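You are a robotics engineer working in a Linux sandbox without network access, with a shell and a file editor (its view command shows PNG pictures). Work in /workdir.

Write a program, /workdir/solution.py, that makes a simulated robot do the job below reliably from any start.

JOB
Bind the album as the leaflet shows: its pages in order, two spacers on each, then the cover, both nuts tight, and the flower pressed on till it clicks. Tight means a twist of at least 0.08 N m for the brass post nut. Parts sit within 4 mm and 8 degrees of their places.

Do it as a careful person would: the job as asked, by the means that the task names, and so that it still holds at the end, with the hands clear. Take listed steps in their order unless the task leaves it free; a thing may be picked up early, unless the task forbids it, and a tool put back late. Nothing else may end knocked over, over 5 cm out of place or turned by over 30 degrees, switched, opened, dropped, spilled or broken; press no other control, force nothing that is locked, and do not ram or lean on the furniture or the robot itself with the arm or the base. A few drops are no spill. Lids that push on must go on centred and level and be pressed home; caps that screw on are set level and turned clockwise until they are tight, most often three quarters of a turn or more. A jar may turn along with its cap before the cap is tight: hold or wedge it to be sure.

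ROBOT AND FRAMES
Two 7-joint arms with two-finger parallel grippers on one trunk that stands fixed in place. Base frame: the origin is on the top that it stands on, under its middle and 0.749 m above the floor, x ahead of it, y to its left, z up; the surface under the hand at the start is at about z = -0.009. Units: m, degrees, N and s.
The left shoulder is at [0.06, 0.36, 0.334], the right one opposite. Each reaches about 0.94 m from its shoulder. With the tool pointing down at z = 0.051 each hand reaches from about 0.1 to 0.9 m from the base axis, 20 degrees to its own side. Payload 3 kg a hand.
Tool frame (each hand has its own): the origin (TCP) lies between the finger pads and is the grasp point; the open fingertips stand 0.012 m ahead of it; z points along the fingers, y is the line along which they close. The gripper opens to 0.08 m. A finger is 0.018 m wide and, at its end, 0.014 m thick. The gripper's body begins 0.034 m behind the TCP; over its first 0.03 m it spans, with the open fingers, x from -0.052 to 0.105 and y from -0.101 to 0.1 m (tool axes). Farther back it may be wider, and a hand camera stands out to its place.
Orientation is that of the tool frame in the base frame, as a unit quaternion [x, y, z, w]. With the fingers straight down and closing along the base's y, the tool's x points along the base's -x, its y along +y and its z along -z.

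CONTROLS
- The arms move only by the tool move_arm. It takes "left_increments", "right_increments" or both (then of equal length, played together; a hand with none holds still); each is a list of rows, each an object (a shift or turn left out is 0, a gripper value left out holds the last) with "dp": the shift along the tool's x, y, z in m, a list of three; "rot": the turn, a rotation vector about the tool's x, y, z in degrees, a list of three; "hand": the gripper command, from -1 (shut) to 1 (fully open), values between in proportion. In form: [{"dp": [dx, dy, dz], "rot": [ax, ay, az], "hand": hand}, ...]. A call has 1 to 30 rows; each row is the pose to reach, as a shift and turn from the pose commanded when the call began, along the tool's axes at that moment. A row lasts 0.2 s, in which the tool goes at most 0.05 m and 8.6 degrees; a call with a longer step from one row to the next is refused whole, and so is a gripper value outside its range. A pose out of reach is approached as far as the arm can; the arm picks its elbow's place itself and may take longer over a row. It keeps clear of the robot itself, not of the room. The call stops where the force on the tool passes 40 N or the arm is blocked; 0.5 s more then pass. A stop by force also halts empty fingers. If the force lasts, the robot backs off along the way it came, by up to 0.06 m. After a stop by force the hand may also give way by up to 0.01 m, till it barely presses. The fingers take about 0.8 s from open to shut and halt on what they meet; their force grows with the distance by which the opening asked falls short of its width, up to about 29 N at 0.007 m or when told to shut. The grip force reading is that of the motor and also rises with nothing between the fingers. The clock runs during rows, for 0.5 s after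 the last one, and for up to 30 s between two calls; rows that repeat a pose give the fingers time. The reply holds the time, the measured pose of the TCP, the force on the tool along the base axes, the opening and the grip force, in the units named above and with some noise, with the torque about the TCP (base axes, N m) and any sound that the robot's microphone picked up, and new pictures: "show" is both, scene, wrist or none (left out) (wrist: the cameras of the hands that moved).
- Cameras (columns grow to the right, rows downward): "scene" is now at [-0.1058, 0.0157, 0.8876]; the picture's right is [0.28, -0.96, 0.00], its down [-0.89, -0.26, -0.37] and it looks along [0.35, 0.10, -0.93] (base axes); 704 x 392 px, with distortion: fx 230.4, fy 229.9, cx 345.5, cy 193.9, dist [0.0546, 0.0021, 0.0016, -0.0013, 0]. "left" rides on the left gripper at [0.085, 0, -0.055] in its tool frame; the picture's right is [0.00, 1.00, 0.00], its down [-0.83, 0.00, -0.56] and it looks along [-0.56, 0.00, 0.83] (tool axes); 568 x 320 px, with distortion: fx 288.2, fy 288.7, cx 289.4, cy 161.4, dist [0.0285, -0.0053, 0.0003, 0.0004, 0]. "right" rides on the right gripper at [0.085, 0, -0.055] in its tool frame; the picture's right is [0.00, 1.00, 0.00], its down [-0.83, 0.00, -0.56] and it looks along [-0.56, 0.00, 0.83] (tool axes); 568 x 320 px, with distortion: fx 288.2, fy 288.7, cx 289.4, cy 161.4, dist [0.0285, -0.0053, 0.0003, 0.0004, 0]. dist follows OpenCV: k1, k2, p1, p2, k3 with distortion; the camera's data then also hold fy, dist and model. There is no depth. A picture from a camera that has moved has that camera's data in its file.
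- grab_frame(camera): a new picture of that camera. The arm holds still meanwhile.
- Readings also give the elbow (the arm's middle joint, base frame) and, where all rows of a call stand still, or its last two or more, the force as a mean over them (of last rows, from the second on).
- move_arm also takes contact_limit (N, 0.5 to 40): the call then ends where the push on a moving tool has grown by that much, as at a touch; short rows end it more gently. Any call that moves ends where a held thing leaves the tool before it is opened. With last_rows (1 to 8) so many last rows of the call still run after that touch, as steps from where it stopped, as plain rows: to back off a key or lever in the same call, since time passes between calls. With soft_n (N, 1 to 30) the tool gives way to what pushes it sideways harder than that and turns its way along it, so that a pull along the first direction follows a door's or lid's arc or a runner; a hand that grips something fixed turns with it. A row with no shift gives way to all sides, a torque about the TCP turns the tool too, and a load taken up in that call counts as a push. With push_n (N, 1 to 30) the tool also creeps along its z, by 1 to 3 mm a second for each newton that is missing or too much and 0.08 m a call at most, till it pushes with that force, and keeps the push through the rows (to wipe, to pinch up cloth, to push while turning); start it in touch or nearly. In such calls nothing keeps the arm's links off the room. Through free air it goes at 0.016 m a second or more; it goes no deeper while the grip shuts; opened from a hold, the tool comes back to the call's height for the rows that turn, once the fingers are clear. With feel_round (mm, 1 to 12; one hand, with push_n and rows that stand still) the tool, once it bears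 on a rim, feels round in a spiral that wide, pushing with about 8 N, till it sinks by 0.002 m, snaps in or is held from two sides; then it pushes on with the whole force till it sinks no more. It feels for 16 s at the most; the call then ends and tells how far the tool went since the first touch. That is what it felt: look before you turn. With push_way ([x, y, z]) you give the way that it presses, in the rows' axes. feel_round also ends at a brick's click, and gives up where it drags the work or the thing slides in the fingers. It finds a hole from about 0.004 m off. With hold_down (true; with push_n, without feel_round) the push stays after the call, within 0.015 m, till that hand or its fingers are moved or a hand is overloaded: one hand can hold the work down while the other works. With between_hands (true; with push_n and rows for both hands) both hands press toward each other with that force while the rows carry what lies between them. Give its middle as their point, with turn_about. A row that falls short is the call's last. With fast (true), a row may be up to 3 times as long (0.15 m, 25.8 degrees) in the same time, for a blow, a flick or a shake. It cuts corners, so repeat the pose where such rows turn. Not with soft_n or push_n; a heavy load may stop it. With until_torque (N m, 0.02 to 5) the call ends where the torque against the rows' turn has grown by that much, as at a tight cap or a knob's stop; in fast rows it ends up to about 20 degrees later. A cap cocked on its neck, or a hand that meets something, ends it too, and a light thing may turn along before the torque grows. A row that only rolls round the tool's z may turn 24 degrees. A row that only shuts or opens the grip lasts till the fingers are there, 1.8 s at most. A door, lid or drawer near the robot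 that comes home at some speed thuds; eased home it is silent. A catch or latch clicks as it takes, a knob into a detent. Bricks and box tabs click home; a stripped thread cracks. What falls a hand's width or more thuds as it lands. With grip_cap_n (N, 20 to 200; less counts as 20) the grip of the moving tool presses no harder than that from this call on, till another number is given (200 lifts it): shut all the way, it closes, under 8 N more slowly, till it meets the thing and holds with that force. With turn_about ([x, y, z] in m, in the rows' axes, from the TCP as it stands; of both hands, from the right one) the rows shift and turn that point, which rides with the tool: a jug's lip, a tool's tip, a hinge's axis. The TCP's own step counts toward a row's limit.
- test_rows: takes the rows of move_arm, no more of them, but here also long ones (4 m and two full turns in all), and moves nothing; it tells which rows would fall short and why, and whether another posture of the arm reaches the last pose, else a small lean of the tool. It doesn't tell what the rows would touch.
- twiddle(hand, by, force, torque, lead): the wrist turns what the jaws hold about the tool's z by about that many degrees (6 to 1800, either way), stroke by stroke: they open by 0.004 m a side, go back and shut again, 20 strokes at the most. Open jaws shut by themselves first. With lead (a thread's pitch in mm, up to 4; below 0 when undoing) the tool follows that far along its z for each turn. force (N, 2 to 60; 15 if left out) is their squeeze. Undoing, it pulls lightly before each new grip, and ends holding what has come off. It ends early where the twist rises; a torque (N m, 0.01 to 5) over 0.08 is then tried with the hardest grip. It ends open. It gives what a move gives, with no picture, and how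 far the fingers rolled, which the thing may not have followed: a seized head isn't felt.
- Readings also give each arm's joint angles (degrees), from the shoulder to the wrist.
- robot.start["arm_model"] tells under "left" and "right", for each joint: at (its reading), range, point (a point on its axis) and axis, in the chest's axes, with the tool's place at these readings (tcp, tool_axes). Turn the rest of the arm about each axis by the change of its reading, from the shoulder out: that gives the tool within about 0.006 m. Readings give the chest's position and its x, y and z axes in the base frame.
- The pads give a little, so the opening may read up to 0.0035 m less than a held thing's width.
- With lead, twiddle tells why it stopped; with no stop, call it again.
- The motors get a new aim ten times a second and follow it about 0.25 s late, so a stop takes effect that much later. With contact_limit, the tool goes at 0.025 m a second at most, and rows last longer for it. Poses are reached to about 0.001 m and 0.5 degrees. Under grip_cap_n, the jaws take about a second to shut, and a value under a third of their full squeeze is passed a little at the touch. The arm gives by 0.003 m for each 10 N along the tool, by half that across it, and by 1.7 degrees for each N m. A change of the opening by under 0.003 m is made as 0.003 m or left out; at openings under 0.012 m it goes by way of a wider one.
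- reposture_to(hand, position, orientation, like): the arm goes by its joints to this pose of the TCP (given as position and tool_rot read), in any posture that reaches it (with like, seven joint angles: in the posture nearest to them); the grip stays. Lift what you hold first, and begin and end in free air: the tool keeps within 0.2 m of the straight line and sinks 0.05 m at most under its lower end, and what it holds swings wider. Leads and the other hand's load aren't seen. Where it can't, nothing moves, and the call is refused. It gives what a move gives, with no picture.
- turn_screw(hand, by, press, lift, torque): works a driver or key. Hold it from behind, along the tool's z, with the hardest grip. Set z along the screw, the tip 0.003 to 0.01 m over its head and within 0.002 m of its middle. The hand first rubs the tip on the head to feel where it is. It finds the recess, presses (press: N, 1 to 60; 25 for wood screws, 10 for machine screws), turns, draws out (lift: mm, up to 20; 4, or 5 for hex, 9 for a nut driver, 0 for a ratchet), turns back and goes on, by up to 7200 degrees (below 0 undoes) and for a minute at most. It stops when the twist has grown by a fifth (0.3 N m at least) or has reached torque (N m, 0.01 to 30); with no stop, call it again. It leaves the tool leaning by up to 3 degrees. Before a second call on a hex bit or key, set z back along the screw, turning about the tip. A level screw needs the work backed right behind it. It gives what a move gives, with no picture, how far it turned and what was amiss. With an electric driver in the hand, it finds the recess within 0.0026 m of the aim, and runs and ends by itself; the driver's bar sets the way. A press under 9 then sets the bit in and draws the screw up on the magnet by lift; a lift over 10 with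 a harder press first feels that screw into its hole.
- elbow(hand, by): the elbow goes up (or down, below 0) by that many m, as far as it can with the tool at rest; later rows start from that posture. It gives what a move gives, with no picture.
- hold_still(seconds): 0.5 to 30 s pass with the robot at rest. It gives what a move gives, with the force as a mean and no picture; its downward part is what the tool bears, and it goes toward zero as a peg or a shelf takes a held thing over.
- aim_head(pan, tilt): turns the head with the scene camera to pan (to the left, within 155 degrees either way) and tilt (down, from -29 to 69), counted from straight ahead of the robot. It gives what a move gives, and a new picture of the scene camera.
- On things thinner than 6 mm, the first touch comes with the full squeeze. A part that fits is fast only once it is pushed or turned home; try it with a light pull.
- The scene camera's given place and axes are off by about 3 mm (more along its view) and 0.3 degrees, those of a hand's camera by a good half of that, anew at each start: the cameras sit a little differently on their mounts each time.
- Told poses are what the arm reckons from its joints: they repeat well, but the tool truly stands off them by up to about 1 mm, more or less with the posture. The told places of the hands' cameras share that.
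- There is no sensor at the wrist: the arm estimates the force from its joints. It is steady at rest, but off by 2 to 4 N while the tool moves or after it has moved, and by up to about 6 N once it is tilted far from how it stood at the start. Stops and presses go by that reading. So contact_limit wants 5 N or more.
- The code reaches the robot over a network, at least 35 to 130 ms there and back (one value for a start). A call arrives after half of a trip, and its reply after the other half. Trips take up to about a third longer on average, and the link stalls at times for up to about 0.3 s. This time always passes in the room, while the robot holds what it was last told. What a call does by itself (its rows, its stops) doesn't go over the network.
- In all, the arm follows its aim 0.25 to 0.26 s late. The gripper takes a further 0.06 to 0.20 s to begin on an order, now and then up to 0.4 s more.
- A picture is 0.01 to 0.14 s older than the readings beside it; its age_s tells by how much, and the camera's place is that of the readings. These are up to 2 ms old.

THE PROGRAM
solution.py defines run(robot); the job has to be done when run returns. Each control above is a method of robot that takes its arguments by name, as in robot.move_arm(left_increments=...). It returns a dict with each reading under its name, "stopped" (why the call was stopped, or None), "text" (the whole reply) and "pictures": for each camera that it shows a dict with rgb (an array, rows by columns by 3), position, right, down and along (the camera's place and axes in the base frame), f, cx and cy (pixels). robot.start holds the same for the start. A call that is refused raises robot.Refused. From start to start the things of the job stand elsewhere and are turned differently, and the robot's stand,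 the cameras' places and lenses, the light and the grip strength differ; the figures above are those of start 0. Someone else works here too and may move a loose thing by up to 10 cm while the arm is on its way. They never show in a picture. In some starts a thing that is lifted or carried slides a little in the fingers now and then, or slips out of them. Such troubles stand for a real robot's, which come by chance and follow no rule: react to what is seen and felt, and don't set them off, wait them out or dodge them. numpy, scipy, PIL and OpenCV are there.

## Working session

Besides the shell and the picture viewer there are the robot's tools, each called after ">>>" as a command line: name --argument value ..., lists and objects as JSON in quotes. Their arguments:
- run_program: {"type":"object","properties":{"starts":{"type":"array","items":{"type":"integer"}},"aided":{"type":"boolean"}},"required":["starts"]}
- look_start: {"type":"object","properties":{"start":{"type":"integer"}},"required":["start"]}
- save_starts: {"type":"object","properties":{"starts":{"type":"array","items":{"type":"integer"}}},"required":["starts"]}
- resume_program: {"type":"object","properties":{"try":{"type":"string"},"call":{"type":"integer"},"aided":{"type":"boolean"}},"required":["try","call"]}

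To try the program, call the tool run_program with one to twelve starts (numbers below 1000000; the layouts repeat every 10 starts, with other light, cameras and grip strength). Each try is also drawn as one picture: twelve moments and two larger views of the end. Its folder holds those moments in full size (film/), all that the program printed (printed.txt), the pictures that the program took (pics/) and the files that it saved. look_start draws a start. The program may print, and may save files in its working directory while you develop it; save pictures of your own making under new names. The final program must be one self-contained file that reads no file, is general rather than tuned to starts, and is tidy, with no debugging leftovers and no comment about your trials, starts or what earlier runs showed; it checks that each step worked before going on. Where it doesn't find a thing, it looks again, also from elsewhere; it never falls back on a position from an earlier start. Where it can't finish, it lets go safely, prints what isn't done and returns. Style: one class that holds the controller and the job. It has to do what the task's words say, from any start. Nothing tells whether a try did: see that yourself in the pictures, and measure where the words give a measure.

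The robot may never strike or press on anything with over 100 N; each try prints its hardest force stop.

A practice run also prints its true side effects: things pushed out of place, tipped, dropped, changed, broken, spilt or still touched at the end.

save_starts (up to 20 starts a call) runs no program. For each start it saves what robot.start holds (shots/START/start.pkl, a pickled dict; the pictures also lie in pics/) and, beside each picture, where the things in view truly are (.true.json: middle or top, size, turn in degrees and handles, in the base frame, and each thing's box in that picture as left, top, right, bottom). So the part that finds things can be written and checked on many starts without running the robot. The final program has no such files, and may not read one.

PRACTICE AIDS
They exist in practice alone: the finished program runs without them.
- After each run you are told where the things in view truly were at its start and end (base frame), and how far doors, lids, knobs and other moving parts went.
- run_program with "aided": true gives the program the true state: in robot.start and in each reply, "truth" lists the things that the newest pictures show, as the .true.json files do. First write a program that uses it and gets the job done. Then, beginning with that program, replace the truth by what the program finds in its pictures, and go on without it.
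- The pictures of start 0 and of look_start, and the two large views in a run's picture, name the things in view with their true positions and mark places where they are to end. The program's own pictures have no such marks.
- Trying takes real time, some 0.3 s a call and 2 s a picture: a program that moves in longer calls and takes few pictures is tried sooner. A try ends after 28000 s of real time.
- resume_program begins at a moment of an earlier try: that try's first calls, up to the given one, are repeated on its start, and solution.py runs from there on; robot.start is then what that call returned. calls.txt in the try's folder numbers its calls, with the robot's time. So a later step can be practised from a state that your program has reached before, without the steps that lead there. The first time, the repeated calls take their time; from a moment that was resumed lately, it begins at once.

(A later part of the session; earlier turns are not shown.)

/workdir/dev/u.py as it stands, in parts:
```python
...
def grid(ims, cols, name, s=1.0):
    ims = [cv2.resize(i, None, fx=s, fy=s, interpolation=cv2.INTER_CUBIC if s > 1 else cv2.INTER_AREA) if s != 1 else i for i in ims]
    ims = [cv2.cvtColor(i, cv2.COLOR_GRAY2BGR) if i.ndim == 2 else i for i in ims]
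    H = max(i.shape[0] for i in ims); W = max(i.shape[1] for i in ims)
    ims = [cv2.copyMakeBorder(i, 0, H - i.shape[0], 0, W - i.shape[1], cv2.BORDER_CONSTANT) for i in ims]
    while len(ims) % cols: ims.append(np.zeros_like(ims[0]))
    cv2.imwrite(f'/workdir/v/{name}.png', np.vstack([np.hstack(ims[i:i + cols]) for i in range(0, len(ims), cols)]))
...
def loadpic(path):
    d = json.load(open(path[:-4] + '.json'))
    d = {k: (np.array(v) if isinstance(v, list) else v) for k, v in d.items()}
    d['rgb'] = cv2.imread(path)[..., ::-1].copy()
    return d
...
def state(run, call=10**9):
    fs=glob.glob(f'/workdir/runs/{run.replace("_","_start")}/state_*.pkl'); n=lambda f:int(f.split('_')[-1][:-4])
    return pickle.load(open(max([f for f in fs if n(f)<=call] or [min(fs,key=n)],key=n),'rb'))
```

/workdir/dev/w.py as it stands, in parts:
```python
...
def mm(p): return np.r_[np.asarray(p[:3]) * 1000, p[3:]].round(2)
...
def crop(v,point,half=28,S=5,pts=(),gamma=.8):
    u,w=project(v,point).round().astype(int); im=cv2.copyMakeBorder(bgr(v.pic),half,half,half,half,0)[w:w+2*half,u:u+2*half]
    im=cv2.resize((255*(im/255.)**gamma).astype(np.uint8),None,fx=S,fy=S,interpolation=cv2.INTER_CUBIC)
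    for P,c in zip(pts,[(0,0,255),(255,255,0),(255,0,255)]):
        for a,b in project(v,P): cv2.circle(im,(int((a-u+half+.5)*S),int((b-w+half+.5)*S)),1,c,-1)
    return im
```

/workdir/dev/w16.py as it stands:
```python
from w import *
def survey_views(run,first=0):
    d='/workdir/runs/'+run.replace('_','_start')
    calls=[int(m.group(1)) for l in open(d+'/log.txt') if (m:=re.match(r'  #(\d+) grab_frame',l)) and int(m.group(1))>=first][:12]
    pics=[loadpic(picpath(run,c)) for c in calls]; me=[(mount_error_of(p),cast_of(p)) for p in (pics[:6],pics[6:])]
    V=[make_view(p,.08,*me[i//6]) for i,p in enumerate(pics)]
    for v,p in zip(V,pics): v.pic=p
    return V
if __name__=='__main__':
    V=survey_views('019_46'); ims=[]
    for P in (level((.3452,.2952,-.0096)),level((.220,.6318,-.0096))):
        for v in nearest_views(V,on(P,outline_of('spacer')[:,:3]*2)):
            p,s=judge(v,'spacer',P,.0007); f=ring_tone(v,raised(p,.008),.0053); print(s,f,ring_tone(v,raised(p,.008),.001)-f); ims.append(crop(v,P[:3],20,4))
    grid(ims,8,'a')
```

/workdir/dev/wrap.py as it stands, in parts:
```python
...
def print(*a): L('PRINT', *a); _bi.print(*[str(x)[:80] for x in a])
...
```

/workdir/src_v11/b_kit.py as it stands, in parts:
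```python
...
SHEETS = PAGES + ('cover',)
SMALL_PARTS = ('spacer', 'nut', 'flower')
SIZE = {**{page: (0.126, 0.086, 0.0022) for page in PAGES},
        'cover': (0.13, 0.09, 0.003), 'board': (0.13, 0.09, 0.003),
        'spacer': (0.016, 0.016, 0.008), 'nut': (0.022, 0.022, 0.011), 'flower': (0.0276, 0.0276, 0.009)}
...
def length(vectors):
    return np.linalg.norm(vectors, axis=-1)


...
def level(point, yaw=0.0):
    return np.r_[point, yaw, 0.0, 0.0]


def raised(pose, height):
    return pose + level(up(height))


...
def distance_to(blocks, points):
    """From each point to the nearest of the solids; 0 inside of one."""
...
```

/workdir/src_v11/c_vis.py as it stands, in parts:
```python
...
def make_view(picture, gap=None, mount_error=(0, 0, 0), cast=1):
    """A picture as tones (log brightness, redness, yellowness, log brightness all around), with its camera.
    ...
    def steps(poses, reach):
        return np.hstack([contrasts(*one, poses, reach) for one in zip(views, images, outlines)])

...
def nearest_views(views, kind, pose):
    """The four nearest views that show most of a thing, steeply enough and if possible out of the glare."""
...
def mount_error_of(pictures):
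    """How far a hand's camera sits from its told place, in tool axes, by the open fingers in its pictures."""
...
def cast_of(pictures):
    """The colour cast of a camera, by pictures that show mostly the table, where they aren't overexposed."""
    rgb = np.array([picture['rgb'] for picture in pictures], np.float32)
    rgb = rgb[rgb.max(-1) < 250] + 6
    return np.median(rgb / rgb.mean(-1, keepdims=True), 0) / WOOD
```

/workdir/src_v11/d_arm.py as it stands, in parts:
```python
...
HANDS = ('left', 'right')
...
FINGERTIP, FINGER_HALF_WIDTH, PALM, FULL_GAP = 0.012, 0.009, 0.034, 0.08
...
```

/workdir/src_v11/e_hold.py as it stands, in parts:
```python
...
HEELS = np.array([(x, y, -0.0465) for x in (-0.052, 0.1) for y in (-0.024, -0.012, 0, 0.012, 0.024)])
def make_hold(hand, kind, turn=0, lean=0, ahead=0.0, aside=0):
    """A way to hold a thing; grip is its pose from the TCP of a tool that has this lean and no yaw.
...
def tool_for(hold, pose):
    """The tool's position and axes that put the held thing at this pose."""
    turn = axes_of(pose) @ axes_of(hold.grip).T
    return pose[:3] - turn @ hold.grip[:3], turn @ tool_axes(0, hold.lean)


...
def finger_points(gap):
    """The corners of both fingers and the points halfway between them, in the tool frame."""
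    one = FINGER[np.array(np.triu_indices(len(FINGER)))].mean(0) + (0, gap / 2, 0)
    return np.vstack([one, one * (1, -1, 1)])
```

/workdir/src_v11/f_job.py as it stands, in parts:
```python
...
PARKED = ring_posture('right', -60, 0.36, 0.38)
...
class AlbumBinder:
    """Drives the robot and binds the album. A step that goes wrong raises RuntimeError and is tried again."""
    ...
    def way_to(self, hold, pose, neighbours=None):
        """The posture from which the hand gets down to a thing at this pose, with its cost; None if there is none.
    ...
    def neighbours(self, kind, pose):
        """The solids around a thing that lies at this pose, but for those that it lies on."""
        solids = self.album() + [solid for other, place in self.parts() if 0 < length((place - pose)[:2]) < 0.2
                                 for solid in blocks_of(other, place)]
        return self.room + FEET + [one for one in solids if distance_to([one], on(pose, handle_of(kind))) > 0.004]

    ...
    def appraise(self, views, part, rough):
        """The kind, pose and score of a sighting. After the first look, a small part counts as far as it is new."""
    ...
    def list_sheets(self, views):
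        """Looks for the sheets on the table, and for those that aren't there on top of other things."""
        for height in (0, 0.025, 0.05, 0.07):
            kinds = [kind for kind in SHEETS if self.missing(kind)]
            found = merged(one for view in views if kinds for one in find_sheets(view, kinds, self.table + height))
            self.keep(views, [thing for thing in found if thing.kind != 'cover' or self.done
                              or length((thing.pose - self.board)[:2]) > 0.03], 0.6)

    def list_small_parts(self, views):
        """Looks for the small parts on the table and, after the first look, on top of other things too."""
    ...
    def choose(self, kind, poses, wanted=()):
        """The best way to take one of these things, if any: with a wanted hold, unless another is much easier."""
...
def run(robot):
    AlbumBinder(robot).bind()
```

>>> run_program --starts '[520,521,522,523,524,525,526,527,528,529,533,534]'

```text
start 520: the program ran to its end; ended at 1383 s after 826 calls; force stops 0; side effects: none; picture: runs/055_start520/film.png
truly, at the start (base frame, m): pink album page middle [0.278, 0.577, -0.004], turned 65.0 degrees; brown spacer middle [0.421, -0.13, -0.005], turned -53.0 degrees; yellow album page middle [0.06, 0.2, -0.004], turned -101.0 degrees; brown spacer middle [0.14, 0.038, -0.005], turned -141.0 degrees; green album page middle [0.327, -0.25, -0.004], turned -69.0 degrees; brown spacer middle [0.467, -0.258, -0.005], turned -125.0 degrees; brown spacer middle [0.278, -0.091, -0.005], turned -110.0 degrees; blue album page middle [0.045, 0.534, -0.004], turned -39.0 degrees; brown spacer middle [0.541, -0.113, -0.005], turned 91.0 degrees; brown spacer middle [0.176, -0.023, -0.005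], turned -68.0 degrees; orange album page middle [0.331, 0.295, -0.004], turned 100.0 degrees; brown spacer middle [0.124, -0.103, -0.005], turned -141.0 degrees; brown spacer middle [0.202, -0.288, -0.005], turned 111.0 degrees; teal front cover middle [0.367, -0.029, -0.003], turned 85.0 degrees; brass post nut middle [0.225, -0.165, -0.003], turned 142.0 degrees; brass post nut middle [0.224, -0.049, -0.003], turned -3.0 degrees
truly, at the end (base frame, m): pink album page middle [0.255, 0.134, 0.005], turned -84.0 degrees; yellow album page middle [0.256, 0.135, 0.015], turned -83.0 degrees; green album page middle [0.255, 0.135, 0.025], turned -84.0 degrees; blue album page middle [0.255, 0.135, 0.035], turned -84.0 degrees; teal front cover middle [0.255, 0.134, 0.056], turned -84.0 degrees; brass post nut middle [0.224, 0.183, 0.061], turned -178.0 degrees; brass post nut middle [0.276, 0.189, 0.061], turned 24.0 degrees; white flower middle [0.239, 0.092, 0.059], turned -143.0 degrees; white glazed frame middle [0.333, -0.574, -0.003], turned -83.0 degrees; teal shadow case middle [0.361, -0.83, 0.021], turned -84.0 degrees
The album is bound.

start 521: the program ran to its end; ended at 1423 s after 853 calls; force stops 2, the hardest at 40 N; side effects: none; picture: runs/055_start521/film.png
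truly, at the start (base frame, m): pink album page middle [0.557, 0.224, -0.004], turned 154.0 degrees; brown spacer middle [0.251, 0.052, -0.005], turned -9.0 degrees; yellow album page middle [0.369, 0.123, -0.004], turned -73.0 degrees; brown spacer middle [0.205, -0.224, -0.005], turned 19.0 degrees; green album page middle [0.463, -0.444, -0.004], turned 105.0 degrees; brown spacer middle [0.446, -0.11, -0.005], turned 9.0 degrees; brown spacer middle [0.493, -0.331, -0.005], turned -4.0 degrees; blue album page middle [0.282, 0.328, -0.004], turned -62.0 degrees; brown spacer middle [0.278, -0.198, -0.005], turned -152.0 degrees; brown spacer middle [0.368, -0.482, -0.005], turned -176.0 degrees; orange album page middle [0.2, -0.021, -0.004], turned -2.0 degrees; brown spacer middle [0.37, -0.162, -0.005], turned -33.0 degrees; teal front cover middle [0.371, -0.266, -0.004], turned -116.0 degrees; brass post nut middle [0.242, -0.31, -0.004], turned 106.0 degrees; brass post nut middle [0.165, -0.1, -0.004], turned -136.0 degrees; white flower middle [0.272, -0.464, -0.005], turned -106.0 degrees
truly, at the end (base frame, m): pink album page middle [0.343, -0.065, 0.005], turned -94.0 degrees; brown spacer middle [0.373, -0.015, 0.036], turned -16.0 degrees; yellow album page middle [0.342, -0.066, 0.015], turned -94.0 degrees; brown spacer middle [0.321, -0.012, 0.026], turned 41.0 degrees; green album page middle [0.343, -0.066, 0.025], turned -94.0 degrees; blue album page middle [0.344, -0.066, 0.035], turned -93.0 degrees; orange album page middle [0.343, -0.065, 0.045], turned -94.0 degrees; teal front cover middle [0.344, -0.065, 0.055], turned -94.0 degrees; brass post nut middle [0.32, -0.012, 0.06], turned 159.0 degrees; brass post nut middle [0.372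, -0.016, 0.06], turned -101.0 degrees; white flower middle [0.321, -0.104, 0.058], turned 27.0 degrees; brass corner cap middle [0.275, -0.621, -0.004], turned -94.0 degrees; brass corner cap middle [0.33, -0.625, -0.004], turned -94.0 degrees; white glazed frame middle [0.295, -0.777, -0.003], turned -93.0 degrees; brass corner cap middle [0.385, -0.628, -0.004], turned -94.0 degrees
The album is bound.

start 522: the program ran to its end; ended at 1642 s after 919 calls; force stops 3, the hardest at 60 N; side effects: none; picture: runs/055_start522/film.png
truly, at the start (base frame, m): pink album page middle [0.419, 0.423, -0.001], turned -133.0 degrees; brown spacer middle [0.43, 0.162, -0.002], turned -176.0 degrees; brown spacer middle [0.427, -0.118, -0.002], turned -143.0 degrees; yellow album page middle [0.252, 0.336, -0.001], turned 9.0 degrees; brown spacer middle [0.279, 0.036, -0.002], turned 86.0 degrees; brown spacer middle [0.246, -0.062, -0.002], turned 82.0 degrees; green album page middle [0.351, -0.273, -0.001], turned 141.0 degrees; brown spacer middle [0.134, 0.038, -0.002], turned -64.0 degrees; brown spacer middle [0.258, -0.157, -0.002], turned 113.0 degrees; blue album page middle [0.256, 0.47, -0.001], turned 90.0 degrees; brown spacer middle [0.166, 0.077, -0.002], turned -111.0 degrees; brown spacer middle [0.226, -0.028, -0.002], turned -66.0 degrees; orange album page middle [0.11, 0.179, -0.001], turned -126.0 degrees; brown spacer middle [0.463, -0.166, -0.002], turned 27.0 degrees; teal front cover middle [0.372, -0.012, -0.001], turned -83.0 degrees; brass post nut middle [0.338, -0.129, -0.001], turned 97.0 degrees
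truly, at the end (base frame, m): pink album page middle [0.318, 0.169, 0.008], turned -89.0 degrees; yellow album page middle [0.32, 0.169, 0.018], turned -88.0 degrees; green album page middle [0.321, 0.17, 0.028], turned -87.0 degrees; blue album page middle [0.32, 0.169, 0.038], turned -88.0 degrees; orange album page middle [0.321, 0.17, 0.048], turned -87.0 degrees; teal front cover middle [0.321, 0.169, 0.059], turned -87.0 degrees; brass post nut middle [0.344, 0.222, 0.064], turned 135.0 degrees; brass post nut middle [0.292, 0.221, 0.064], turned 103.0 degrees; white flower middle [0.304, 0.128, 0.061], turned -149.0 degrees; teal shadow case middle [0.343, -0.8, 0.024], turned -89.0 degrees; white glazed frame middle [0.337, -0.542, 0.0], turned -88.0 degrees
Trouble with the pink page: the pink slipped out of the fingers
Trouble with the near spacer on the pink page: the spacer slipped out of the fingers
Trouble with the far spacer on the yellow page: the spacer has slid in the fingers
Trouble with the near spacer on the yellow page: the spacer is no longer where it was
Trouble with the near nut: the nut slipped out of the fingers
The album is bound.

start 523: the program ran to its end; ended at 2698 s after 1482 calls; force stops 0; side effects: shadow cap0 was pushed out of place; picture: runs/055_start523/film.png
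truly, at the start (base frame, m): pink album page middle [0.495, 0.648, -0.002], turned 13.0 degrees; brown spacer middle [0.381, 0.362, -0.003], turned -61.0 degrees; yellow album page middle [0.239, 0.438, -0.002], turned 19.0 degrees; green album page middle [0.401, -0.19, -0.002], turned 13.0 degrees; blue album page middle [0.303, 0.666, -0.002], turned 18.0 degrees; orange album page middle [0.445, 0.448, -0.002], turned -93.0 degrees; brown spacer middle [0.438, 0.163, -0.003], turned -104.0 degrees; teal front cover middle [0.354, 0.063, -0.001], turned 61.0 degrees; brass post nut middle [0.209, -0.126, -0.001], turned 34.0 degrees; brass post nut middle [0.257, -0.171, -0.001], turned 96.0 degrees; white flower middle [0.149, -0.251, -0.002], turned -100.0 degrees; teal back board middle [0.341, 0.248, 0.03], turned -96.0 degrees; album leaflet middle [0.595, 0.229, 0.126], turned -94.0 degrees
truly, at the end (base frame, m): pink album page middle [0.342, 0.249, 0.007], turned -97.0 degrees; yellow album page middle [0.342, 0.249, 0.017], turned -96.0 degrees; green album page middle [0.342, 0.249, 0.027], turned -96.0 degrees; blue album page middle [0.342, 0.249, 0.037], turned -96.0 degrees; orange album page middle [0.343, 0.249, 0.047], turned -96.0 degrees; teal front cover middle [0.343, 0.249, 0.058], turned -96.0 degrees; brass post nut middle [0.322, 0.304, 0.063], turned 50.0 degrees; brass post nut middle [0.373, 0.298, 0.063], turned -174.0 degrees; white flower middle [0.319, 0.212, 0.06], turned 24.0 degrees; teal shadow case middle [0.232, -0.715, 0.023], turned -96.0 degrees; shadow box leaflet middle [0.475, -0.743, 0.126], turned -96.0 degrees; white glazed frame middle [0.261, -0.459, -0.001], turned -95.0 degrees
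Trouble with the green page: the green slipped out of the fingers
Trouble with the blue page: the blue slipped out of the fingers
Trouble with the near spacer on the blue page: the spacer slipped out of the fingers
Trouble with the near spacer on the orange page: no spacer is within reach
Trouble with the near spacer on the orange page: no spacer is within reach
Trouble with the near spacer on the orange page: no spacer is within reach
Trouble with the near spacer on the orange page: no spacer is within reach
Trouble with the near spacer on the orange page: no spacer is within reach
Trouble with the near spacer on the orange page: the spacer slipped out of the fingers
Trouble with the cover: the cover slipped out of the fingers
The album is bound.

start 524: the program ran to its end; ended at 1426 s after 838 calls; force stops 0; side effects: none; picture: runs/055_start524/film.png
truly, at the start (base frame, m): pink album page middle [0.521, 0.648, -0.003], turned -137.0 degrees; brown spacer middle [0.376, 0.374, -0.004], turned 11.0 degrees; brown spacer middle [0.193, 0.076, -0.004], turned 57.0 degrees; yellow album page middle [0.201, 0.418, -0.003], turned -133.0 degrees; brown spacer middle [0.286, -0.02, -0.004], turned -108.0 degrees; brown spacer middle [0.207, 0.182, -0.004], turned 156.0 degrees; green album page middle [0.537, -0.149, -0.003], turned 161.0 degrees; brown spacer middle [0.27, 0.135, -0.004], turned 59.0 degrees; brown spacer middle [0.325, 0.335, -0.004], turned -78.0 degrees; brown spacer middle [0.165, 0.176, -0.004], turned -76.0 degrees; brown spacer middle [0.3, 0.089, -0.004], turned 24.0 degrees; orange album page middle [0.341, 0.494, -0.003], turned -88.0 degrees; brown spacer middle [0.235, 0.28, -0.004], turned 53.0 degrees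; brown spacer middle [0.28, -0.059, -0.004], turned -169.0 degrees; teal front cover middle [0.392, 0.031, -0.003], turned -81.0 degrees; brass post nut middle [0.136, -0.179, -0.003], turned 79.0 degrees
truly, at the end (base frame, m): pink album page middle [0.351, 0.243, 0.006], turned -90.0 degrees; yellow album page middle [0.353, 0.243, 0.016], turned -89.0 degrees; green album page middle [0.352, 0.243, 0.026], turned -89.0 degrees; blue album page middle [0.352, 0.243, 0.036], turned -89.0 degrees; orange album page middle [0.352, 0.244, 0.046], turned -89.0 degrees; teal front cover middle [0.351, 0.243, 0.056], turned -90.0 degrees; brass post nut middle [0.377, 0.295, 0.061], turned 109.0 degrees; brass post nut middle [0.325, 0.295, 0.061], turned 19.0 degrees; white flower middle [0.332, 0.203, 0.059], turned 29.0 degrees; teal shadow case middle [0.353, -0.727, 0.022], turned -90.0 degrees; white glazed frame middle [0.353, -0.469, -0.002], turned -89.0 degrees
The album is bound.

start 525: the program ran to its end; ended at 1288 s after 754 calls; force stops 1, the hardest at 40 N; side effects: none; picture: runs/055_start525/film.png
truly, at the start (base frame, m): pink album page middle [0.451, 0.35, 0.005], turned 75.0 degrees; brown spacer middle [0.461, -0.023, 0.003], turned 10.0 degrees; yellow album page middle [0.284, 0.134, 0.005], turned -85.0 degrees; green album page middle [0.434, -0.38, 0.005], turned 105.0 degrees; blue album page middle [0.261, 0.414, 0.005], turned 33.0 degrees; orange album page middle [0.419, 0.132, 0.005], turned -92.0 degrees; brown spacer middle [0.435, -0.202, 0.003], turned -30.0 degrees; teal front cover middle [0.203, -0.01, 0.005], turned 1.0 degrees; brass post nut middle [0.373, -0.277, 0.005],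 turned 84.0 degrees; white flower middle [0.391, -0.23, 0.004], turned -155.0 degrees; album leaflet middle [0.599, -0.077, 0.132], turned -91.0 degrees; teal back board middle [0.347, -0.047, 0.037], turned -91.0 degrees; brass corner cap middle [0.422, -0.605, 0.005], turned -91.0 degrees
truly, at the end (base frame, m): pink album page middle [0.348, -0.046, 0.013], turned -90.0 degrees; brown spacer middle [0.321, 0.006, 0.044], turned -130.0 degrees; yellow album page middle [0.348, -0.046, 0.023], turned -90.0 degrees; brown spacer middle [0.374, 0.005, 0.034], turned -123.0 degrees; green album page middle [0.347, -0.046, 0.034], turned -91.0 degrees; brown spacer middle [0.322, 0.005, 0.055], turned -50.0 degrees; brown spacer middle [0.321, 0.006, 0.034], turned 67.0 degrees; blue album page middle [0.347, -0.046, 0.044], turned -91.0 degrees; brown spacer middle [0.374, 0.006, 0.044], turned 66.0 degrees; brown spacer middle [0.321, 0.007, 0.014], turned 151.0 degrees; orange album page middle [0.347, -0.046, 0.054], turned -90.0 degrees; brown spacer middle [0.322, 0.006, 0.024], turned -160.0 degrees; teal front cover middle [0.346, -0.046, 0.064], turned -92.0 degrees; brass post nut middle [0.374, 0.006, 0.069], turned 126.0 degrees; brass post nut middle [0.322, 0.006, 0.069], turned 5.0 degrees; white flower middle [0.325, -0.085, 0.067], turned 30.0 degrees
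The album is bound.

start 526: the program ran to its end; ended at 1435 s after 852 calls; force stops 0; side effects: none; picture: runs/055_start526/film.png
truly, at the start (base frame, m): pink album page middle [0.414, 0.601, 0.005], turned -153.0 degrees; brown spacer middle [0.384, 0.331, 0.004], turned -46.0 degrees; brown spacer middle [0.295, 0.293, 0.004], turned -97.0 degrees; brown spacer middle [0.344, 0.124, 0.004], turned -153.0 degrees; green album page middle [0.421, -0.052, 0.005], turned 177.0 degrees; brown spacer middle [0.345, 0.296, 0.004], turned 135.0 degrees; brown spacer middle [0.303, 0.527, 0.004], turned -56.0 degrees; blue album page middle [0.277, 0.776, 0.005], turned -113.0 degrees; brown spacer middle [0.299, 0.093, 0.004], turned -163.0 degrees; brown spacer middle [0.447, 0.43, 0.004], turned 45.0 degrees; orange album page middle [0.207, 0.606, 0.005], turned 3.0 degrees; brown spacer middle [0.262, 0.199, 0.004], turned 20.0 degrees; teal front cover middle [0.429, 0.228, 0.005], turned -87.0 degrees; brass post nut middle [0.162, 0.004, 0.005], turned 67.0 degrees; brass post nut middle [0.561, 0.127, 0.005], turned 37.0 degrees; white flower middle [0.392, 0.094, 0.004], turned 15.0 degrees
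truly, at the end (base frame, m): pink album page middle [0.366, 0.435, 0.014], turned -91.0 degrees; yellow album page middle [0.366, 0.434, 0.024], turned -91.0 degrees; green album page middle [0.366, 0.434, 0.034], turned -91.0 degrees; blue album page middle [0.367, 0.434, 0.044], turned -90.0 degrees; orange album page middle [0.367, 0.434, 0.054], turned -90.0 degrees; teal front cover middle [0.369, 0.434, 0.065], turned -90.0 degrees; brass post nut middle [0.341, 0.486, 0.07], turned -159.0 degrees; brass post nut middle [0.393, 0.485, 0.07], turned -99.0 degrees; white flower middle [0.349, 0.394, 0.067], turned 149.0 degrees; long white divider middle [0.23, -0.783, 0.014], turned -92.0 degrees; short pink divider middle [0.264, -0.784, 0.014], turned -92.0 degrees; divider holder middle [0.281, -0.784, 0.005], turned -92.0 degrees; teal shadow case middle [0.341, -0.536, 0.03], turned -92.0 degrees
Trouble with the blue page: the blue is no longer where it was
The album is bound.

start 527: the program ran to its end; ended at 1560 s after 895 calls; force stops 1, the hardest at 40 N; side effects: none; picture: runs/055_start527/film.png
truly, at the start (base frame, m): pink album page middle [0.447, 0.544, 0.003], turned -55.0 degrees; yellow album page middle [0.24, 0.325, 0.003], turned -170.0 degrees; green album page middle [0.412, -0.256, 0.003], turned -158.0 degrees; brown spacer middle [0.088, -0.187, 0.002], turned 95.0 degrees; orange album page middle [0.185, 0.151, 0.003], turned 105.0 degrees; teal front cover middle [0.371, -0.011, 0.004], turned -95.0 degrees; brass post nut middle [0.274, -0.039, 0.004], turned -18.0 degrees; brass post nut middle [0.255, -0.101, 0.004], turned -100.0 degrees; white flower middle [0.182, 0.047, 0.003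], turned 36.0 degrees; album leaflet middle [0.591, 0.193, 0.131], turned -84.0 degrees; teal back board middle [0.326, 0.149, 0.035], turned -87.0 degrees
truly, at the end (base frame, m): pink album page middle [0.325, 0.15, 0.012], turned -87.0 degrees; yellow album page middle [0.325, 0.15, 0.022], turned -87.0 degrees; brown spacer middle [0.297, 0.2, 0.023], turned -120.0 degrees; green album page middle [0.325, 0.15, 0.032], turned -87.0 degrees; blue album page middle [0.326, 0.15, 0.042], turned -87.0 degrees; brown spacer middle [0.348, 0.203, 0.033], turned -94.0 degrees; brown spacer middle [0.296, 0.2, 0.043], turned -15.0 degrees; orange album page middle [0.326, 0.15, 0.052], turned -86.0 degrees; brown spacer middle [0.296, 0.2, 0.033], turned 64.0 degrees; brown spacer middle [0.348, 0.203, 0.043], turned 62.0 degrees; teal front cover middle [0.327, 0.15, 0.063], turned -86.0 degrees; brass post nut middle [0.348, 0.203, 0.068], turned 57.0 degrees; brass post nut middle [0.296, 0.2, 0.068], turned 2.0 degrees; white flower middle [0.31, 0.109, 0.065], turned -28.0 degrees; white glazed frame middle [0.367, -0.562, 0.004], turned -86.0 degrees; teal shadow case middle [0.383, -0.819, 0.028], turned -87.0 degrees
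Trouble with the yellow page: the yellow slipped out of the fingers
Trouble with the blue page: the blue slipped out of the fingers
Trouble with the orange page: the orange slipped out of the fingers
The album is bound.

start 528: the program ran to its end; ended at 1441 s after 839 calls; force stops 1, the hardest at 40 N; side effects: none; picture: runs/055_start528/film.png
truly, at the start (base frame, m): pink album page middle [0.482, 0.176, 0.0], turned 55.0 degrees; brown spacer middle [0.206, -0.283, -0.001], turned -86.0 degrees; brown spacer middle [0.32, -0.032, -0.001], turned 70.0 degrees; yellow album page middle [0.072, -0.156, 0.0], turned 3.0 degrees; brown spacer middle [0.454, -0.084, -0.001], turned -22.0 degrees; brown spacer middle [0.482, -0.16, -0.001], turned -119.0 degrees; green album page middle [0.383, -0.48, 0.0], turned 155.0 degrees; brown spacer middle [0.211, -0.241, -0.001], turned -176.0 degrees; blue album page middle [0.259, 0.082, 0.0], turned 1.0 degrees; brown spacer middle [0.242, -0.38, -0.001], turned 147.0 degrees; orange album page middle [0.279, 0.288, 0.0], turned 153.0 degrees; brown spacer middle [0.23, -0.199, -0.001], turned -166.0 degrees; brown spacer middle [0.49, -0.209, -0.001], turned 86.0 degrees; teal front cover middle [0.36, -0.328, 0.001], turned -9.0 degrees; brass post nut middle [0.273, -0.556, 0.001], turned -175.0 degrees; white flower middle [0.393, -0.624, 0.0], turned -59.0 degrees
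truly, at the end (base frame, m): pink album page middle [0.343, -0.152, 0.009], turned -88.0 degrees; yellow album page middle [0.344, -0.152, 0.019], turned -87.0 degrees; green album page middle [0.344, -0.152, 0.029], turned -87.0 degrees; blue album page middle [0.343, -0.152, 0.04], turned -87.0 degrees; orange album page middle [0.344, -0.152, 0.05], turned -87.0 degrees; teal front cover middle [0.344, -0.152, 0.06], turned -87.0 degrees; brass post nut middle [0.367, -0.1, 0.065], turned -46.0 degrees; brass post nut middle [0.315, -0.101, 0.065], turned 164.0 degrees; white flower middle [0.327, -0.193, 0.063], turned -89.0 degrees; ink caddy leaflet middle [0.417, 0.821, 0.128], turned -88.0 degrees; brass corner cap middle [0.277, -0.713, 0.001], turned -88.0 degrees; brass corner cap middle [0.332, -0.711, 0.001], turned -88.0 degrees; brass corner cap middle [0.387, -0.709, 0.001], turned -88.0 degrees; brass corner cap middle [0.442, -0.707, 0.001], turned -88.0 degrees; white glazed frame middle [0.367, -0.864, 0.001], turned -87.0 degrees
The album is bound.

start 529: the program ran to its end; ended at 1431 s after 842 calls; force stops 0; side effects: none; picture: runs/055_start529/film.png
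truly, at the start (base frame, m): pink album page middle [0.487, 0.185, 0.003], turned -21.0 degrees; yellow album page middle [0.13, -0.061, 0.003], turned 1.0 degrees; green album page middle [0.549, -0.513, 0.003], turned 72.0 degrees; blue album page middle [0.199, 0.121, 0.003], turned -169.0 degrees; orange album page middle [0.368, 0.017, 0.003], turned 73.0 degrees; brown spacer middle [0.414, -0.155, 0.002], turned 172.0 degrees; teal front cover middle [0.392, -0.357, 0.003], turned -88.0 degrees; brass post nut middle [0.276, -0.351, 0.003], turned 29.0 degrees; brass post nut middle [0.505, -0.379, 0.003], turned -111.0 degrees; album leaflet middle [0.567, -0.116, 0.13], turned -89.0 degrees; brass corner cap middle [0.439, -0.727, 0.003], turned -86.0 degrees; brass corner cap middle [0.384, -0.731, 0.003], turned -86.0 degrees; teal back board middle [0.323, -0.176, 0.035], turned -86.0 degrees
truly, at the end (base frame, m): pink album page middle [0.324, -0.177, 0.012], turned -86.0 degrees; yellow album page middle [0.325, -0.176, 0.022], turned -85.0 degrees; green album page middle [0.325, -0.176, 0.032], turned -85.0 degrees; blue album page middle [0.325, -0.176, 0.042], turned -85.0 degrees; orange album page middle [0.325, -0.176, 0.052], turned -85.0 degrees; teal front cover middle [0.323, -0.176, 0.063], turned -86.0 degrees; brass post nut middle [0.293, -0.126, 0.068], turned 114.0 degrees; brass post nut middle [0.345, -0.123, 0.068], turned -75.0 degrees; white flower middle [0.306, -0.217, 0.065], turned -82.0 degrees; ink caddy leaflet middle [0.367, 0.799, 0.13], turned -86.0 degrees; brass corner cap middle [0.274, -0.738, 0.003], turned -86.0 degrees; brass corner cap middle [0.329, -0.735, 0.003], turned -86.0 degrees; brass corner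 cap middle [0.384, -0.731, 0.003], turned -86.0 degrees; brass corner cap middle [0.439, -0.727, 0.003], turned -86.0 degrees
The album is bound.

start 533: the program ran to its end; ended at 1548 s after 870 calls; force stops 0; side effects: none; picture: runs/055_start533/film.png
truly, at the start (base frame, m): pink album page middle [0.495, 0.648, -0.001], turned 13.0 degrees; brown spacer middle [0.381, 0.362, -0.002], turned -61.0 degrees; brown spacer middle [0.148, 0.255, -0.002], turned 115.0 degrees; yellow album page middle [0.239, 0.438, -0.001], turned 19.0 degrees; brown spacer middle [0.233, 0.138, -0.002], turned 118.0 degrees; brown spacer middle [0.091, 0.117, -0.002], turned 53.0 degrees; green album page middle [0.401, -0.19, -0.001], turned 13.0 degrees; brown spacer middle [0.199, 0.313, -0.002], turned 134.0 degrees; brown spacer middle [0.259, -0.106, -0.002], turned -160.0 degrees; blue album page middle [0.303, 0.666, -0.001], turned 18.0 degrees; brown spacer middle [0.193, 0.248, -0.002], turned -106.0 degrees; brown spacer middle [0.294, -0.13, -0.002], turned 29.0 degrees; orange album page middle [0.445, 0.448, -0.001], turned -93.0 degrees; brown spacer middle [0.227, -0.062, -0.002], turned 66.0 degrees; brown spacer middle [0.438, 0.163, -0.002], turned -104.0 degrees; teal front cover middle [0.354, 0.063, -0.001], turned 61.0 degrees
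truly, at the end (base frame, m): pink album page middle [0.342, 0.249, 0.008], turned -96.0 degrees; yellow album page middle [0.343, 0.248, 0.018], turned -95.0 degrees; green album page middle [0.342, 0.249, 0.028], turned -96.0 degrees; blue album page middle [0.343, 0.249, 0.038], turned -95.0 degrees; orange album page middle [0.342, 0.249, 0.048], turned -96.0 degrees; teal front cover middle [0.341, 0.249, 0.059], turned -96.0 degrees; brass post nut middle [0.321, 0.303, 0.064], turned -86.0 degrees; brass post nut middle [0.373, 0.298, 0.064], turned -173.0 degrees; white flower middle [0.317, 0.212, 0.061], turned -156.0 degrees; teal shadow case middle [0.232, -0.715, 0.024], turned -96.0 degrees; shadow box leaflet middle [0.475, -0.743, 0.127], turned -96.0 degrees; white glazed frame middle [0.261, -0.459, 0.0], turned -95.0 degrees
Trouble with the green page: the green is no longer where it was
The album is bound.

start 534: the program ran to its end; ended at 1398 s after 807 calls; force stops 0; side effects: none; picture: runs/055_start534/film.png
truly, at the start (base frame, m): pink album page middle [0.521, 0.648, 0.0], turned -137.0 degrees; brown spacer middle [0.376, 0.374, -0.001], turned 11.0 degrees; green album page middle [0.537, -0.149, 0.0], turned 161.0 degrees; brown spacer middle [0.325, 0.335, -0.001], turned -78.0 degrees; orange album page middle [0.341, 0.494, 0.0], turned -88.0 degrees; teal front cover middle [0.392, 0.031, 0.0], turned -81.0 degrees; brass post nut middle [0.136, -0.179, 0.0], turned 79.0 degrees; brass post nut middle [0.184, 0.302, 0.0], turned 5.0 degrees; white flower middle [0.34, -0.249, -0.001], turned 49.0 degrees; teal back board middle [0.351, 0.243, 0.032], turned -90.0 degrees; album leaflet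 middle [0.612, 0.297, 0.128], turned -87.0 degrees
truly, at the end (base frame, m): pink album page middle [0.352, 0.243, 0.009], turned -90.0 degrees; yellow album page middle [0.352, 0.243, 0.019], turned -89.0 degrees; green album page middle [0.352, 0.244, 0.029], turned -89.0 degrees; blue album page middle [0.352, 0.244, 0.039], turned -89.0 degrees; teal front cover middle [0.352, 0.244, 0.06], turned -90.0 degrees; brass post nut middle [0.377, 0.295, 0.065], turned 59.0 degrees; brass post nut middle [0.325, 0.295, 0.065], turned 12.0 degrees; white flower middle [0.333, 0.204, 0.062], turned 31.0 degrees; teal shadow case middle [0.353, -0.727, 0.025], turned -90.0 degrees; white glazed frame middle [0.353, -0.469, 0.001], turned -89.0 degrees
The album is bound.
```

```bash
cd /workdir && cp solution.py final_055.py && python - <<'E'
L=[l.split() for l in open('runs/055_start523/calls.txt')]
s=''.join({'move_arm':'m','reposture_to':'R','grab_frame':'g','twiddle':'T','aim_head':'H'}[l[3]] for l in L)
import re,glob,os
sv=[(m.start()+1,m.end()) for m in re.finditer(r'(R+g){6}',s)]; print(sv)
P=sorted((int(os.path.basename(p).split('_')[0]),os.path.basename(p)) for p in glob.glob('runs/055_start523/pics/*.png'))
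g=[i+1 for i,c in enumerate(s) if c in 'gH']; print(len(P),len(g),P[:5])
P=P[-len(g):]
print(' '.join(f'{c}{p[1].split("_")[1][0]}' for c,p in zip(g,P) if 620<c<1270 and not any(a<=c<=b for a,b in sv)))
E
grep -n "def picpath" -A8 dev/u.py; grep -n "def gap_at" -A10 dev/u.py; cat dev/w20.py
```

```text
[(10, 21), (24, 35), (295, 309), (312, 324), (430, 442), (445, 456), (577, 589), (592, 606), (759, 771), (774, 785), (863, 877), (880, 895), (898, 913), (916, 932), (935, 950), (954, 968), (1073, 1088), (1091, 1106), (1147, 1162), (1166, 1183), (1255, 1268), (1271, 1283)]
336 333 [(0, '000_left.png'), (0, '000_right.png'), (0, '000_scene.png'), (14, '014_left.png'), (16, '016_left.png')]
629r 631r 636r 642r 644r 649r 653r 658l 660l 677r 679r 682r 684r 689r 692r 697r 703r 705r 710l 712l 731r 733r 738r 743r 745r 750r 755r 1112r 1114r 1132r 1134r 1189l 1191l 1196l 1210r 1212r 1217r 1222r 1224r 1229r 1233r 1237r 1239r 1242r 1244r 1249r
35:def picpath(run, call):
36-    import os,re
37-    d=f'/workdir/runs/{run.replace("_","_start")}'
38-    calls=[int(m.group(1)) for l in open(d+'/log.txt') if (m:=re.match(r'  #(\d+) grab_frame',l))]
39-    fs=sorted([f for f in glob.glob(d+'/pics/*.png') if 'scene' not in f and not os.path.basename(f).startswith('000')],key=lambda f:int(os.path.basename(f).split('_')[0]))
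40-    return fs[len(fs)-len(calls)+calls.index(call)]
41-def gap_at(run, call):
42-    import re
43-    g={}
41:def gap_at(run, call):
42-    import re
43-    g={}
44-    for l in open(f'/workdir/runs/{run.replace("_","_start")}/log.txt'):
45-        m=re.match(r'  #(\d+) (\w+) (left|right)',l)
46-        if not m: continue
47-        if int(m.group(1))==call: return m.group(3),g.get(m.group(3),.08)
48-        k=re.search(r' gap ([0-9.]+)',l)
49-        if k: g[m.group(3)]=float(k.group(1))
50-def state(run, call=10**9):
51-    fs=glob.glob(f'/workdir/runs/{run.replace("_","_start")}/state_*.pkl'); n=lambda f:int(f.split('_')[-1][:-4])
# offline listing of small parts for a survey: RUN:CALL[:setbacks]
from w16 import *
class R:
    class Refused(Exception): pass
    start={}
def binder(run,call):
    d=AlbumBinder(R)
    try: vars(d).update(state(run,call))
    except ValueError: vars(d).update(state('022_'+run.split('_')[1],0))
    if run[:3] in ('024','025') and call>200: d.done=max(d.done,1)
    d.pile=max([BOARD_FACE]+[p[2]+SIZE[k][2] for _,k,p in d.steps[:d.done] if k in SHEETS])
    from w19 import things
    d.first_look=SimpleNamespace(views=survey_views(run,0),places=[p for k,p in things(run) if k in SMALL_PARTS],sheets={k:p for k,p in things(run) if k in SHEETS},complete=SMALL_PARTS) if call else None
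    return d
if __name__=='__main__':
  for a in sys.argv[1:]:
    run,call=a.split(':')[:2]; call=int(call); d=binder(run,call); d.setbacks=1; V=survey_views(run,call); d.things=[]; t=time.time()
    d.list_sheets(V); k=d.appraise; allf=[]
    def ap(*a):
        r=k(*a); allf.append(SimpleNamespace(kind=r[0],pose=r[1],score=r[2])); return r
    d.appraise=ap
    d.list_small_parts(V)
    show=lambda t:f"{t.kind}({t.pose[0]*1000:.0f},{t.pose[1]*1000:.0f},{(t.pose[2]-d.table)*1000:.0f}){t.score:.2f}"
    print(a,'cpu %.0f'%(time.time()-t),'cands',len(allf),'missing',[d.missing(p) for p in SMALL_PARTS],'LISTED',*[show(t) for t in d.things if t.kind not in SHEETS and (t.score<.97 or t.kind not in SMALL_PARTS or t.pose[2]>d.table+.002)],
      '| REST',*[show(t) for t in sorted(allf,key=lambda t:-t.score) if .6<t.score<=1 and not any(length((t.pose-x.pose)[:2])==0 for x in d.things)][:4],flush=True)
```

```bash
cd /workdir/dev && cat > w78.py <<'E'
import sys,glob,os,cv2,numpy as np
from u import grid
def pics(run):
    d=f'/workdir/runs/{run.replace("_","_start")}'
    g=[int(l.split()[0]) for l in open(d+'/calls.txt') if 'grab_frame' in l or 'aim_head' in l]
    return dict(zip(g,sorted(glob.glob(d+'/pics/*.png'),key=lambda f:int(os.path.basename(f).split('_')[0]))[-len(g):]))
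if __name__=='__main__':
    P=pics(sys.argv[1]); ims=[]
    for a in sys.argv[2:]:
        c=int(a) if ':' not in a else [k for k in P if k>=int(a.split(':')[0])][int(a.split(':')[1])]
        im=cv2.imread(P[c]); im=(255*(im/255.)**.8).astype(np.uint8); cv2.putText(im,str(c),(4,24),0,.9,(0,0,255),2); ims.append(im)
    grid(ims,int(os.environ.get('C',3)),'a',float(os.environ.get('S',.75)))
E
python w78.py 055_523 24:1 774:1 916:1 954:1 1091:1 1166:1 1112 1114 1132 1134 1189 1191
```

```text
(no output)
```

View /workdir/v/a.png

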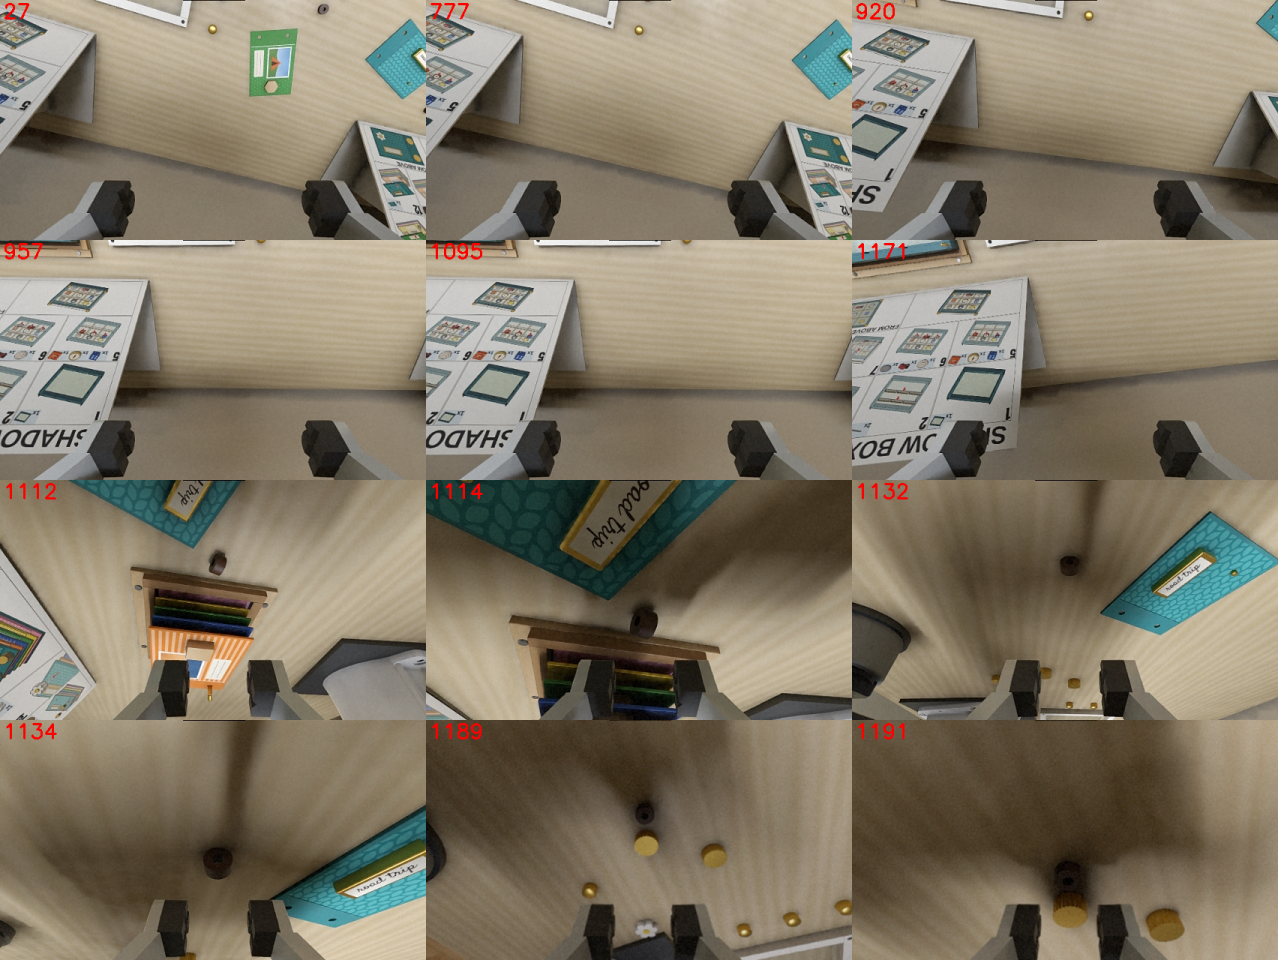

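```bash
cd /workdir/dev && cat > w79.py <<'E'
from w import *
from w78 import pics
P=pics('055_523')
def views_at(c):
    ks=[k for k in P if k>=c and 'scene' not in P[k]][:12]; V=[]
    for h in (ks[:6],ks[6:]):
        ps=[loadpic(P[k]) for k in h]; fl=mount_error_of(ps),cast_of(ps)
        for p,k in zip(ps,h): v=make_view(p,FULL_GAP,*fl); v.pic=p; v.k=k; V.append(v)
    return V
class R:
    class Refused(Exception): pass
    start={}
def binder():
    d=AlbumBinder(R); vars(d).update(state('050_403',60)); dz=-0.0072-d.table; d.table+=dz; d.board=raised(d.board,dz)
    for t in d.things: t.pose=raised(t.pose,dz)
    d.first_look=SimpleNamespace(views=views_at(0),places=[t.pose for t in d.things if t.kind in SMALL_PARTS],sheets={t.kind:t.pose for t in d.things if t.kind in SHEETS},complete=SMALL_PARTS)
    return d
if __name__=='__main__':
  d=binder(); ims=[]; caps=[]
  for call,done in ((759,11),(863,14),(898,14),(935,14),(1073,14)):
    d.done=done; d.pile=max(p[2]+SIZE[k][2] for _,k,p in d.steps[:d.done] if k in SHEETS); d.things=[]; d.setbacks=1
    V=views_at(call); d.list_sheets(V); allf=[]
    def ap(*a):
        r=AlbumBinder.appraise(d,*a); allf.append(r); return r
    d.appraise=ap; d.list_small_parts(V)
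    print(call,'listed',[(t.kind,mm(t.pose)[:2].round().tolist(),round(float(t.score),2)) for t in d.things if 'spacer' in t.kind],'near',[(k,mm(p)[:4].round().tolist(),round(float(s),2)) for k,p,s in allf if length(p[:2]-(.3,.15))<.04])
    c=np.array([.18,-.28,d.table]); v=nearest_views(V,'spacer',level(c))[0]; caps.append(crop(v,c,half=100,S=1.2))
  grid(caps,5,'a',1)
E
OMP_NUM_THREADS=1 timeout 570 python w79.py
```

```text
759 listed [('edgewise spacer', [326.0, 152.0], 0.98)] near [('edgewise spacer', [326.0, 152.0, -6.0, 157.0], 0.98)]
863 listed [('edgewise spacer', [326.0, 151.0], 0.98)] near [('edgewise spacer', [326.0, 151.0, -9.0, 158.0], 0.98)]
898 listed [('edgewise spacer', [326.0, 151.0], 0.98)] near [('edgewise spacer', [326.0, 151.0, -7.0, 158.0], 0.98)]
935 listed [('edgewise spacer', [326.0, 151.0], 0.98)] near [('edgewise spacer', [326.0, 151.0, -9.0, 157.0], 0.98)]
1073 listed [('edgewise spacer', [326.0, 151.0], 0.98)] near [('edgewise spacer', [326.0, 151.0, -8.0, 155.0], 0.98)]
```

View /workdir/v/a.png

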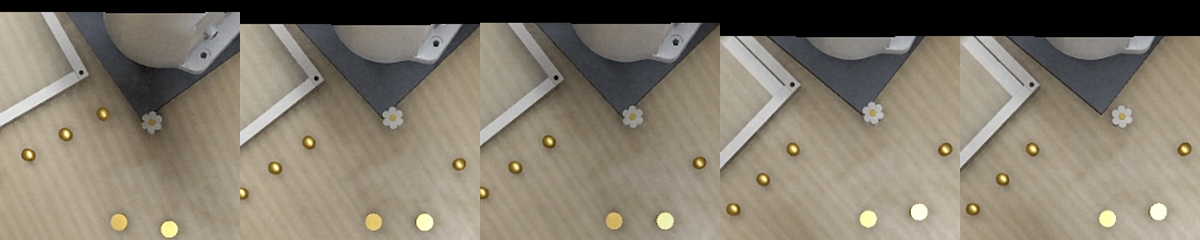

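```bash
cd /workdir/dev && cat > w80.py <<'E'
from w import *
import collections
class R:
    class Refused(Exception): pass
    start={f'{h}_joint angles':PARKED for h in HANDS}
def binder(done):
    d=AlbumBinder(R); vars(d).update(state('050_403',60)); d.done=done; d.pile=max(p[2]+SIZE[k][2] for _,k,p in d.steps[:d.done] if k in SHEETS)
    d.things=[t for t in d.things if t.kind in ('cover','nut','flower')]; return d
if __name__=='__main__':
  for done in (11,14):
    d=binder(done); kind='edgewise spacer'
    for yaw in (155,157,158):
        pose=level((.326,.151,d.table),yaw); w=d.choose(kind,[pose]); print(done,yaw,w and (w.hold.hand,w.hold.turn,w.hold.lean,round(w.cost,1)))
  nb=d.neighbours(kind,pose)
  for lean in (0,15,-15,-25,28,38,46,52):
    out=[]
    for turn in range(0,360,10):
        c='.'
        for hand in HANDS:
            h=make_hold(hand,kind,turn,lean); p,a=tool_for(h,pose)
            free=distance_to(nb,p+np.vstack([HEELS,finger_points(h.gap)])@a.T).min()
            if free<.002: c='f'
            elif d.way_to(h,pose,nb): c=hand[0].upper() if c=='.' else 'B'
        out.append(c)
    print(str(lean).rjust(4),''.join(out))
E
OMP_NUM_THREADS=1 python w80.py
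```

```text
11 155 None
11 157 None
11 158 None
14 155 None
14 157 None
14 158 None
   0 ffffffffffffffffffffffff.fffffffffff
  15 fffffffffffffffffffffffffBffffffffff
 -15 fffffffBffffffffffffffffffffffffffff
 -25 fffffffBffffffffffffffffffffffffffff
  28 fffffffffffffffffffffffffBffffffffff
  38 fffffffffffffffffffffffffBBfffffffff
  46 ffffffffffffffffffffffffffffffffffff
  52 ffffffffffffffffffffffffffffffffffff
```

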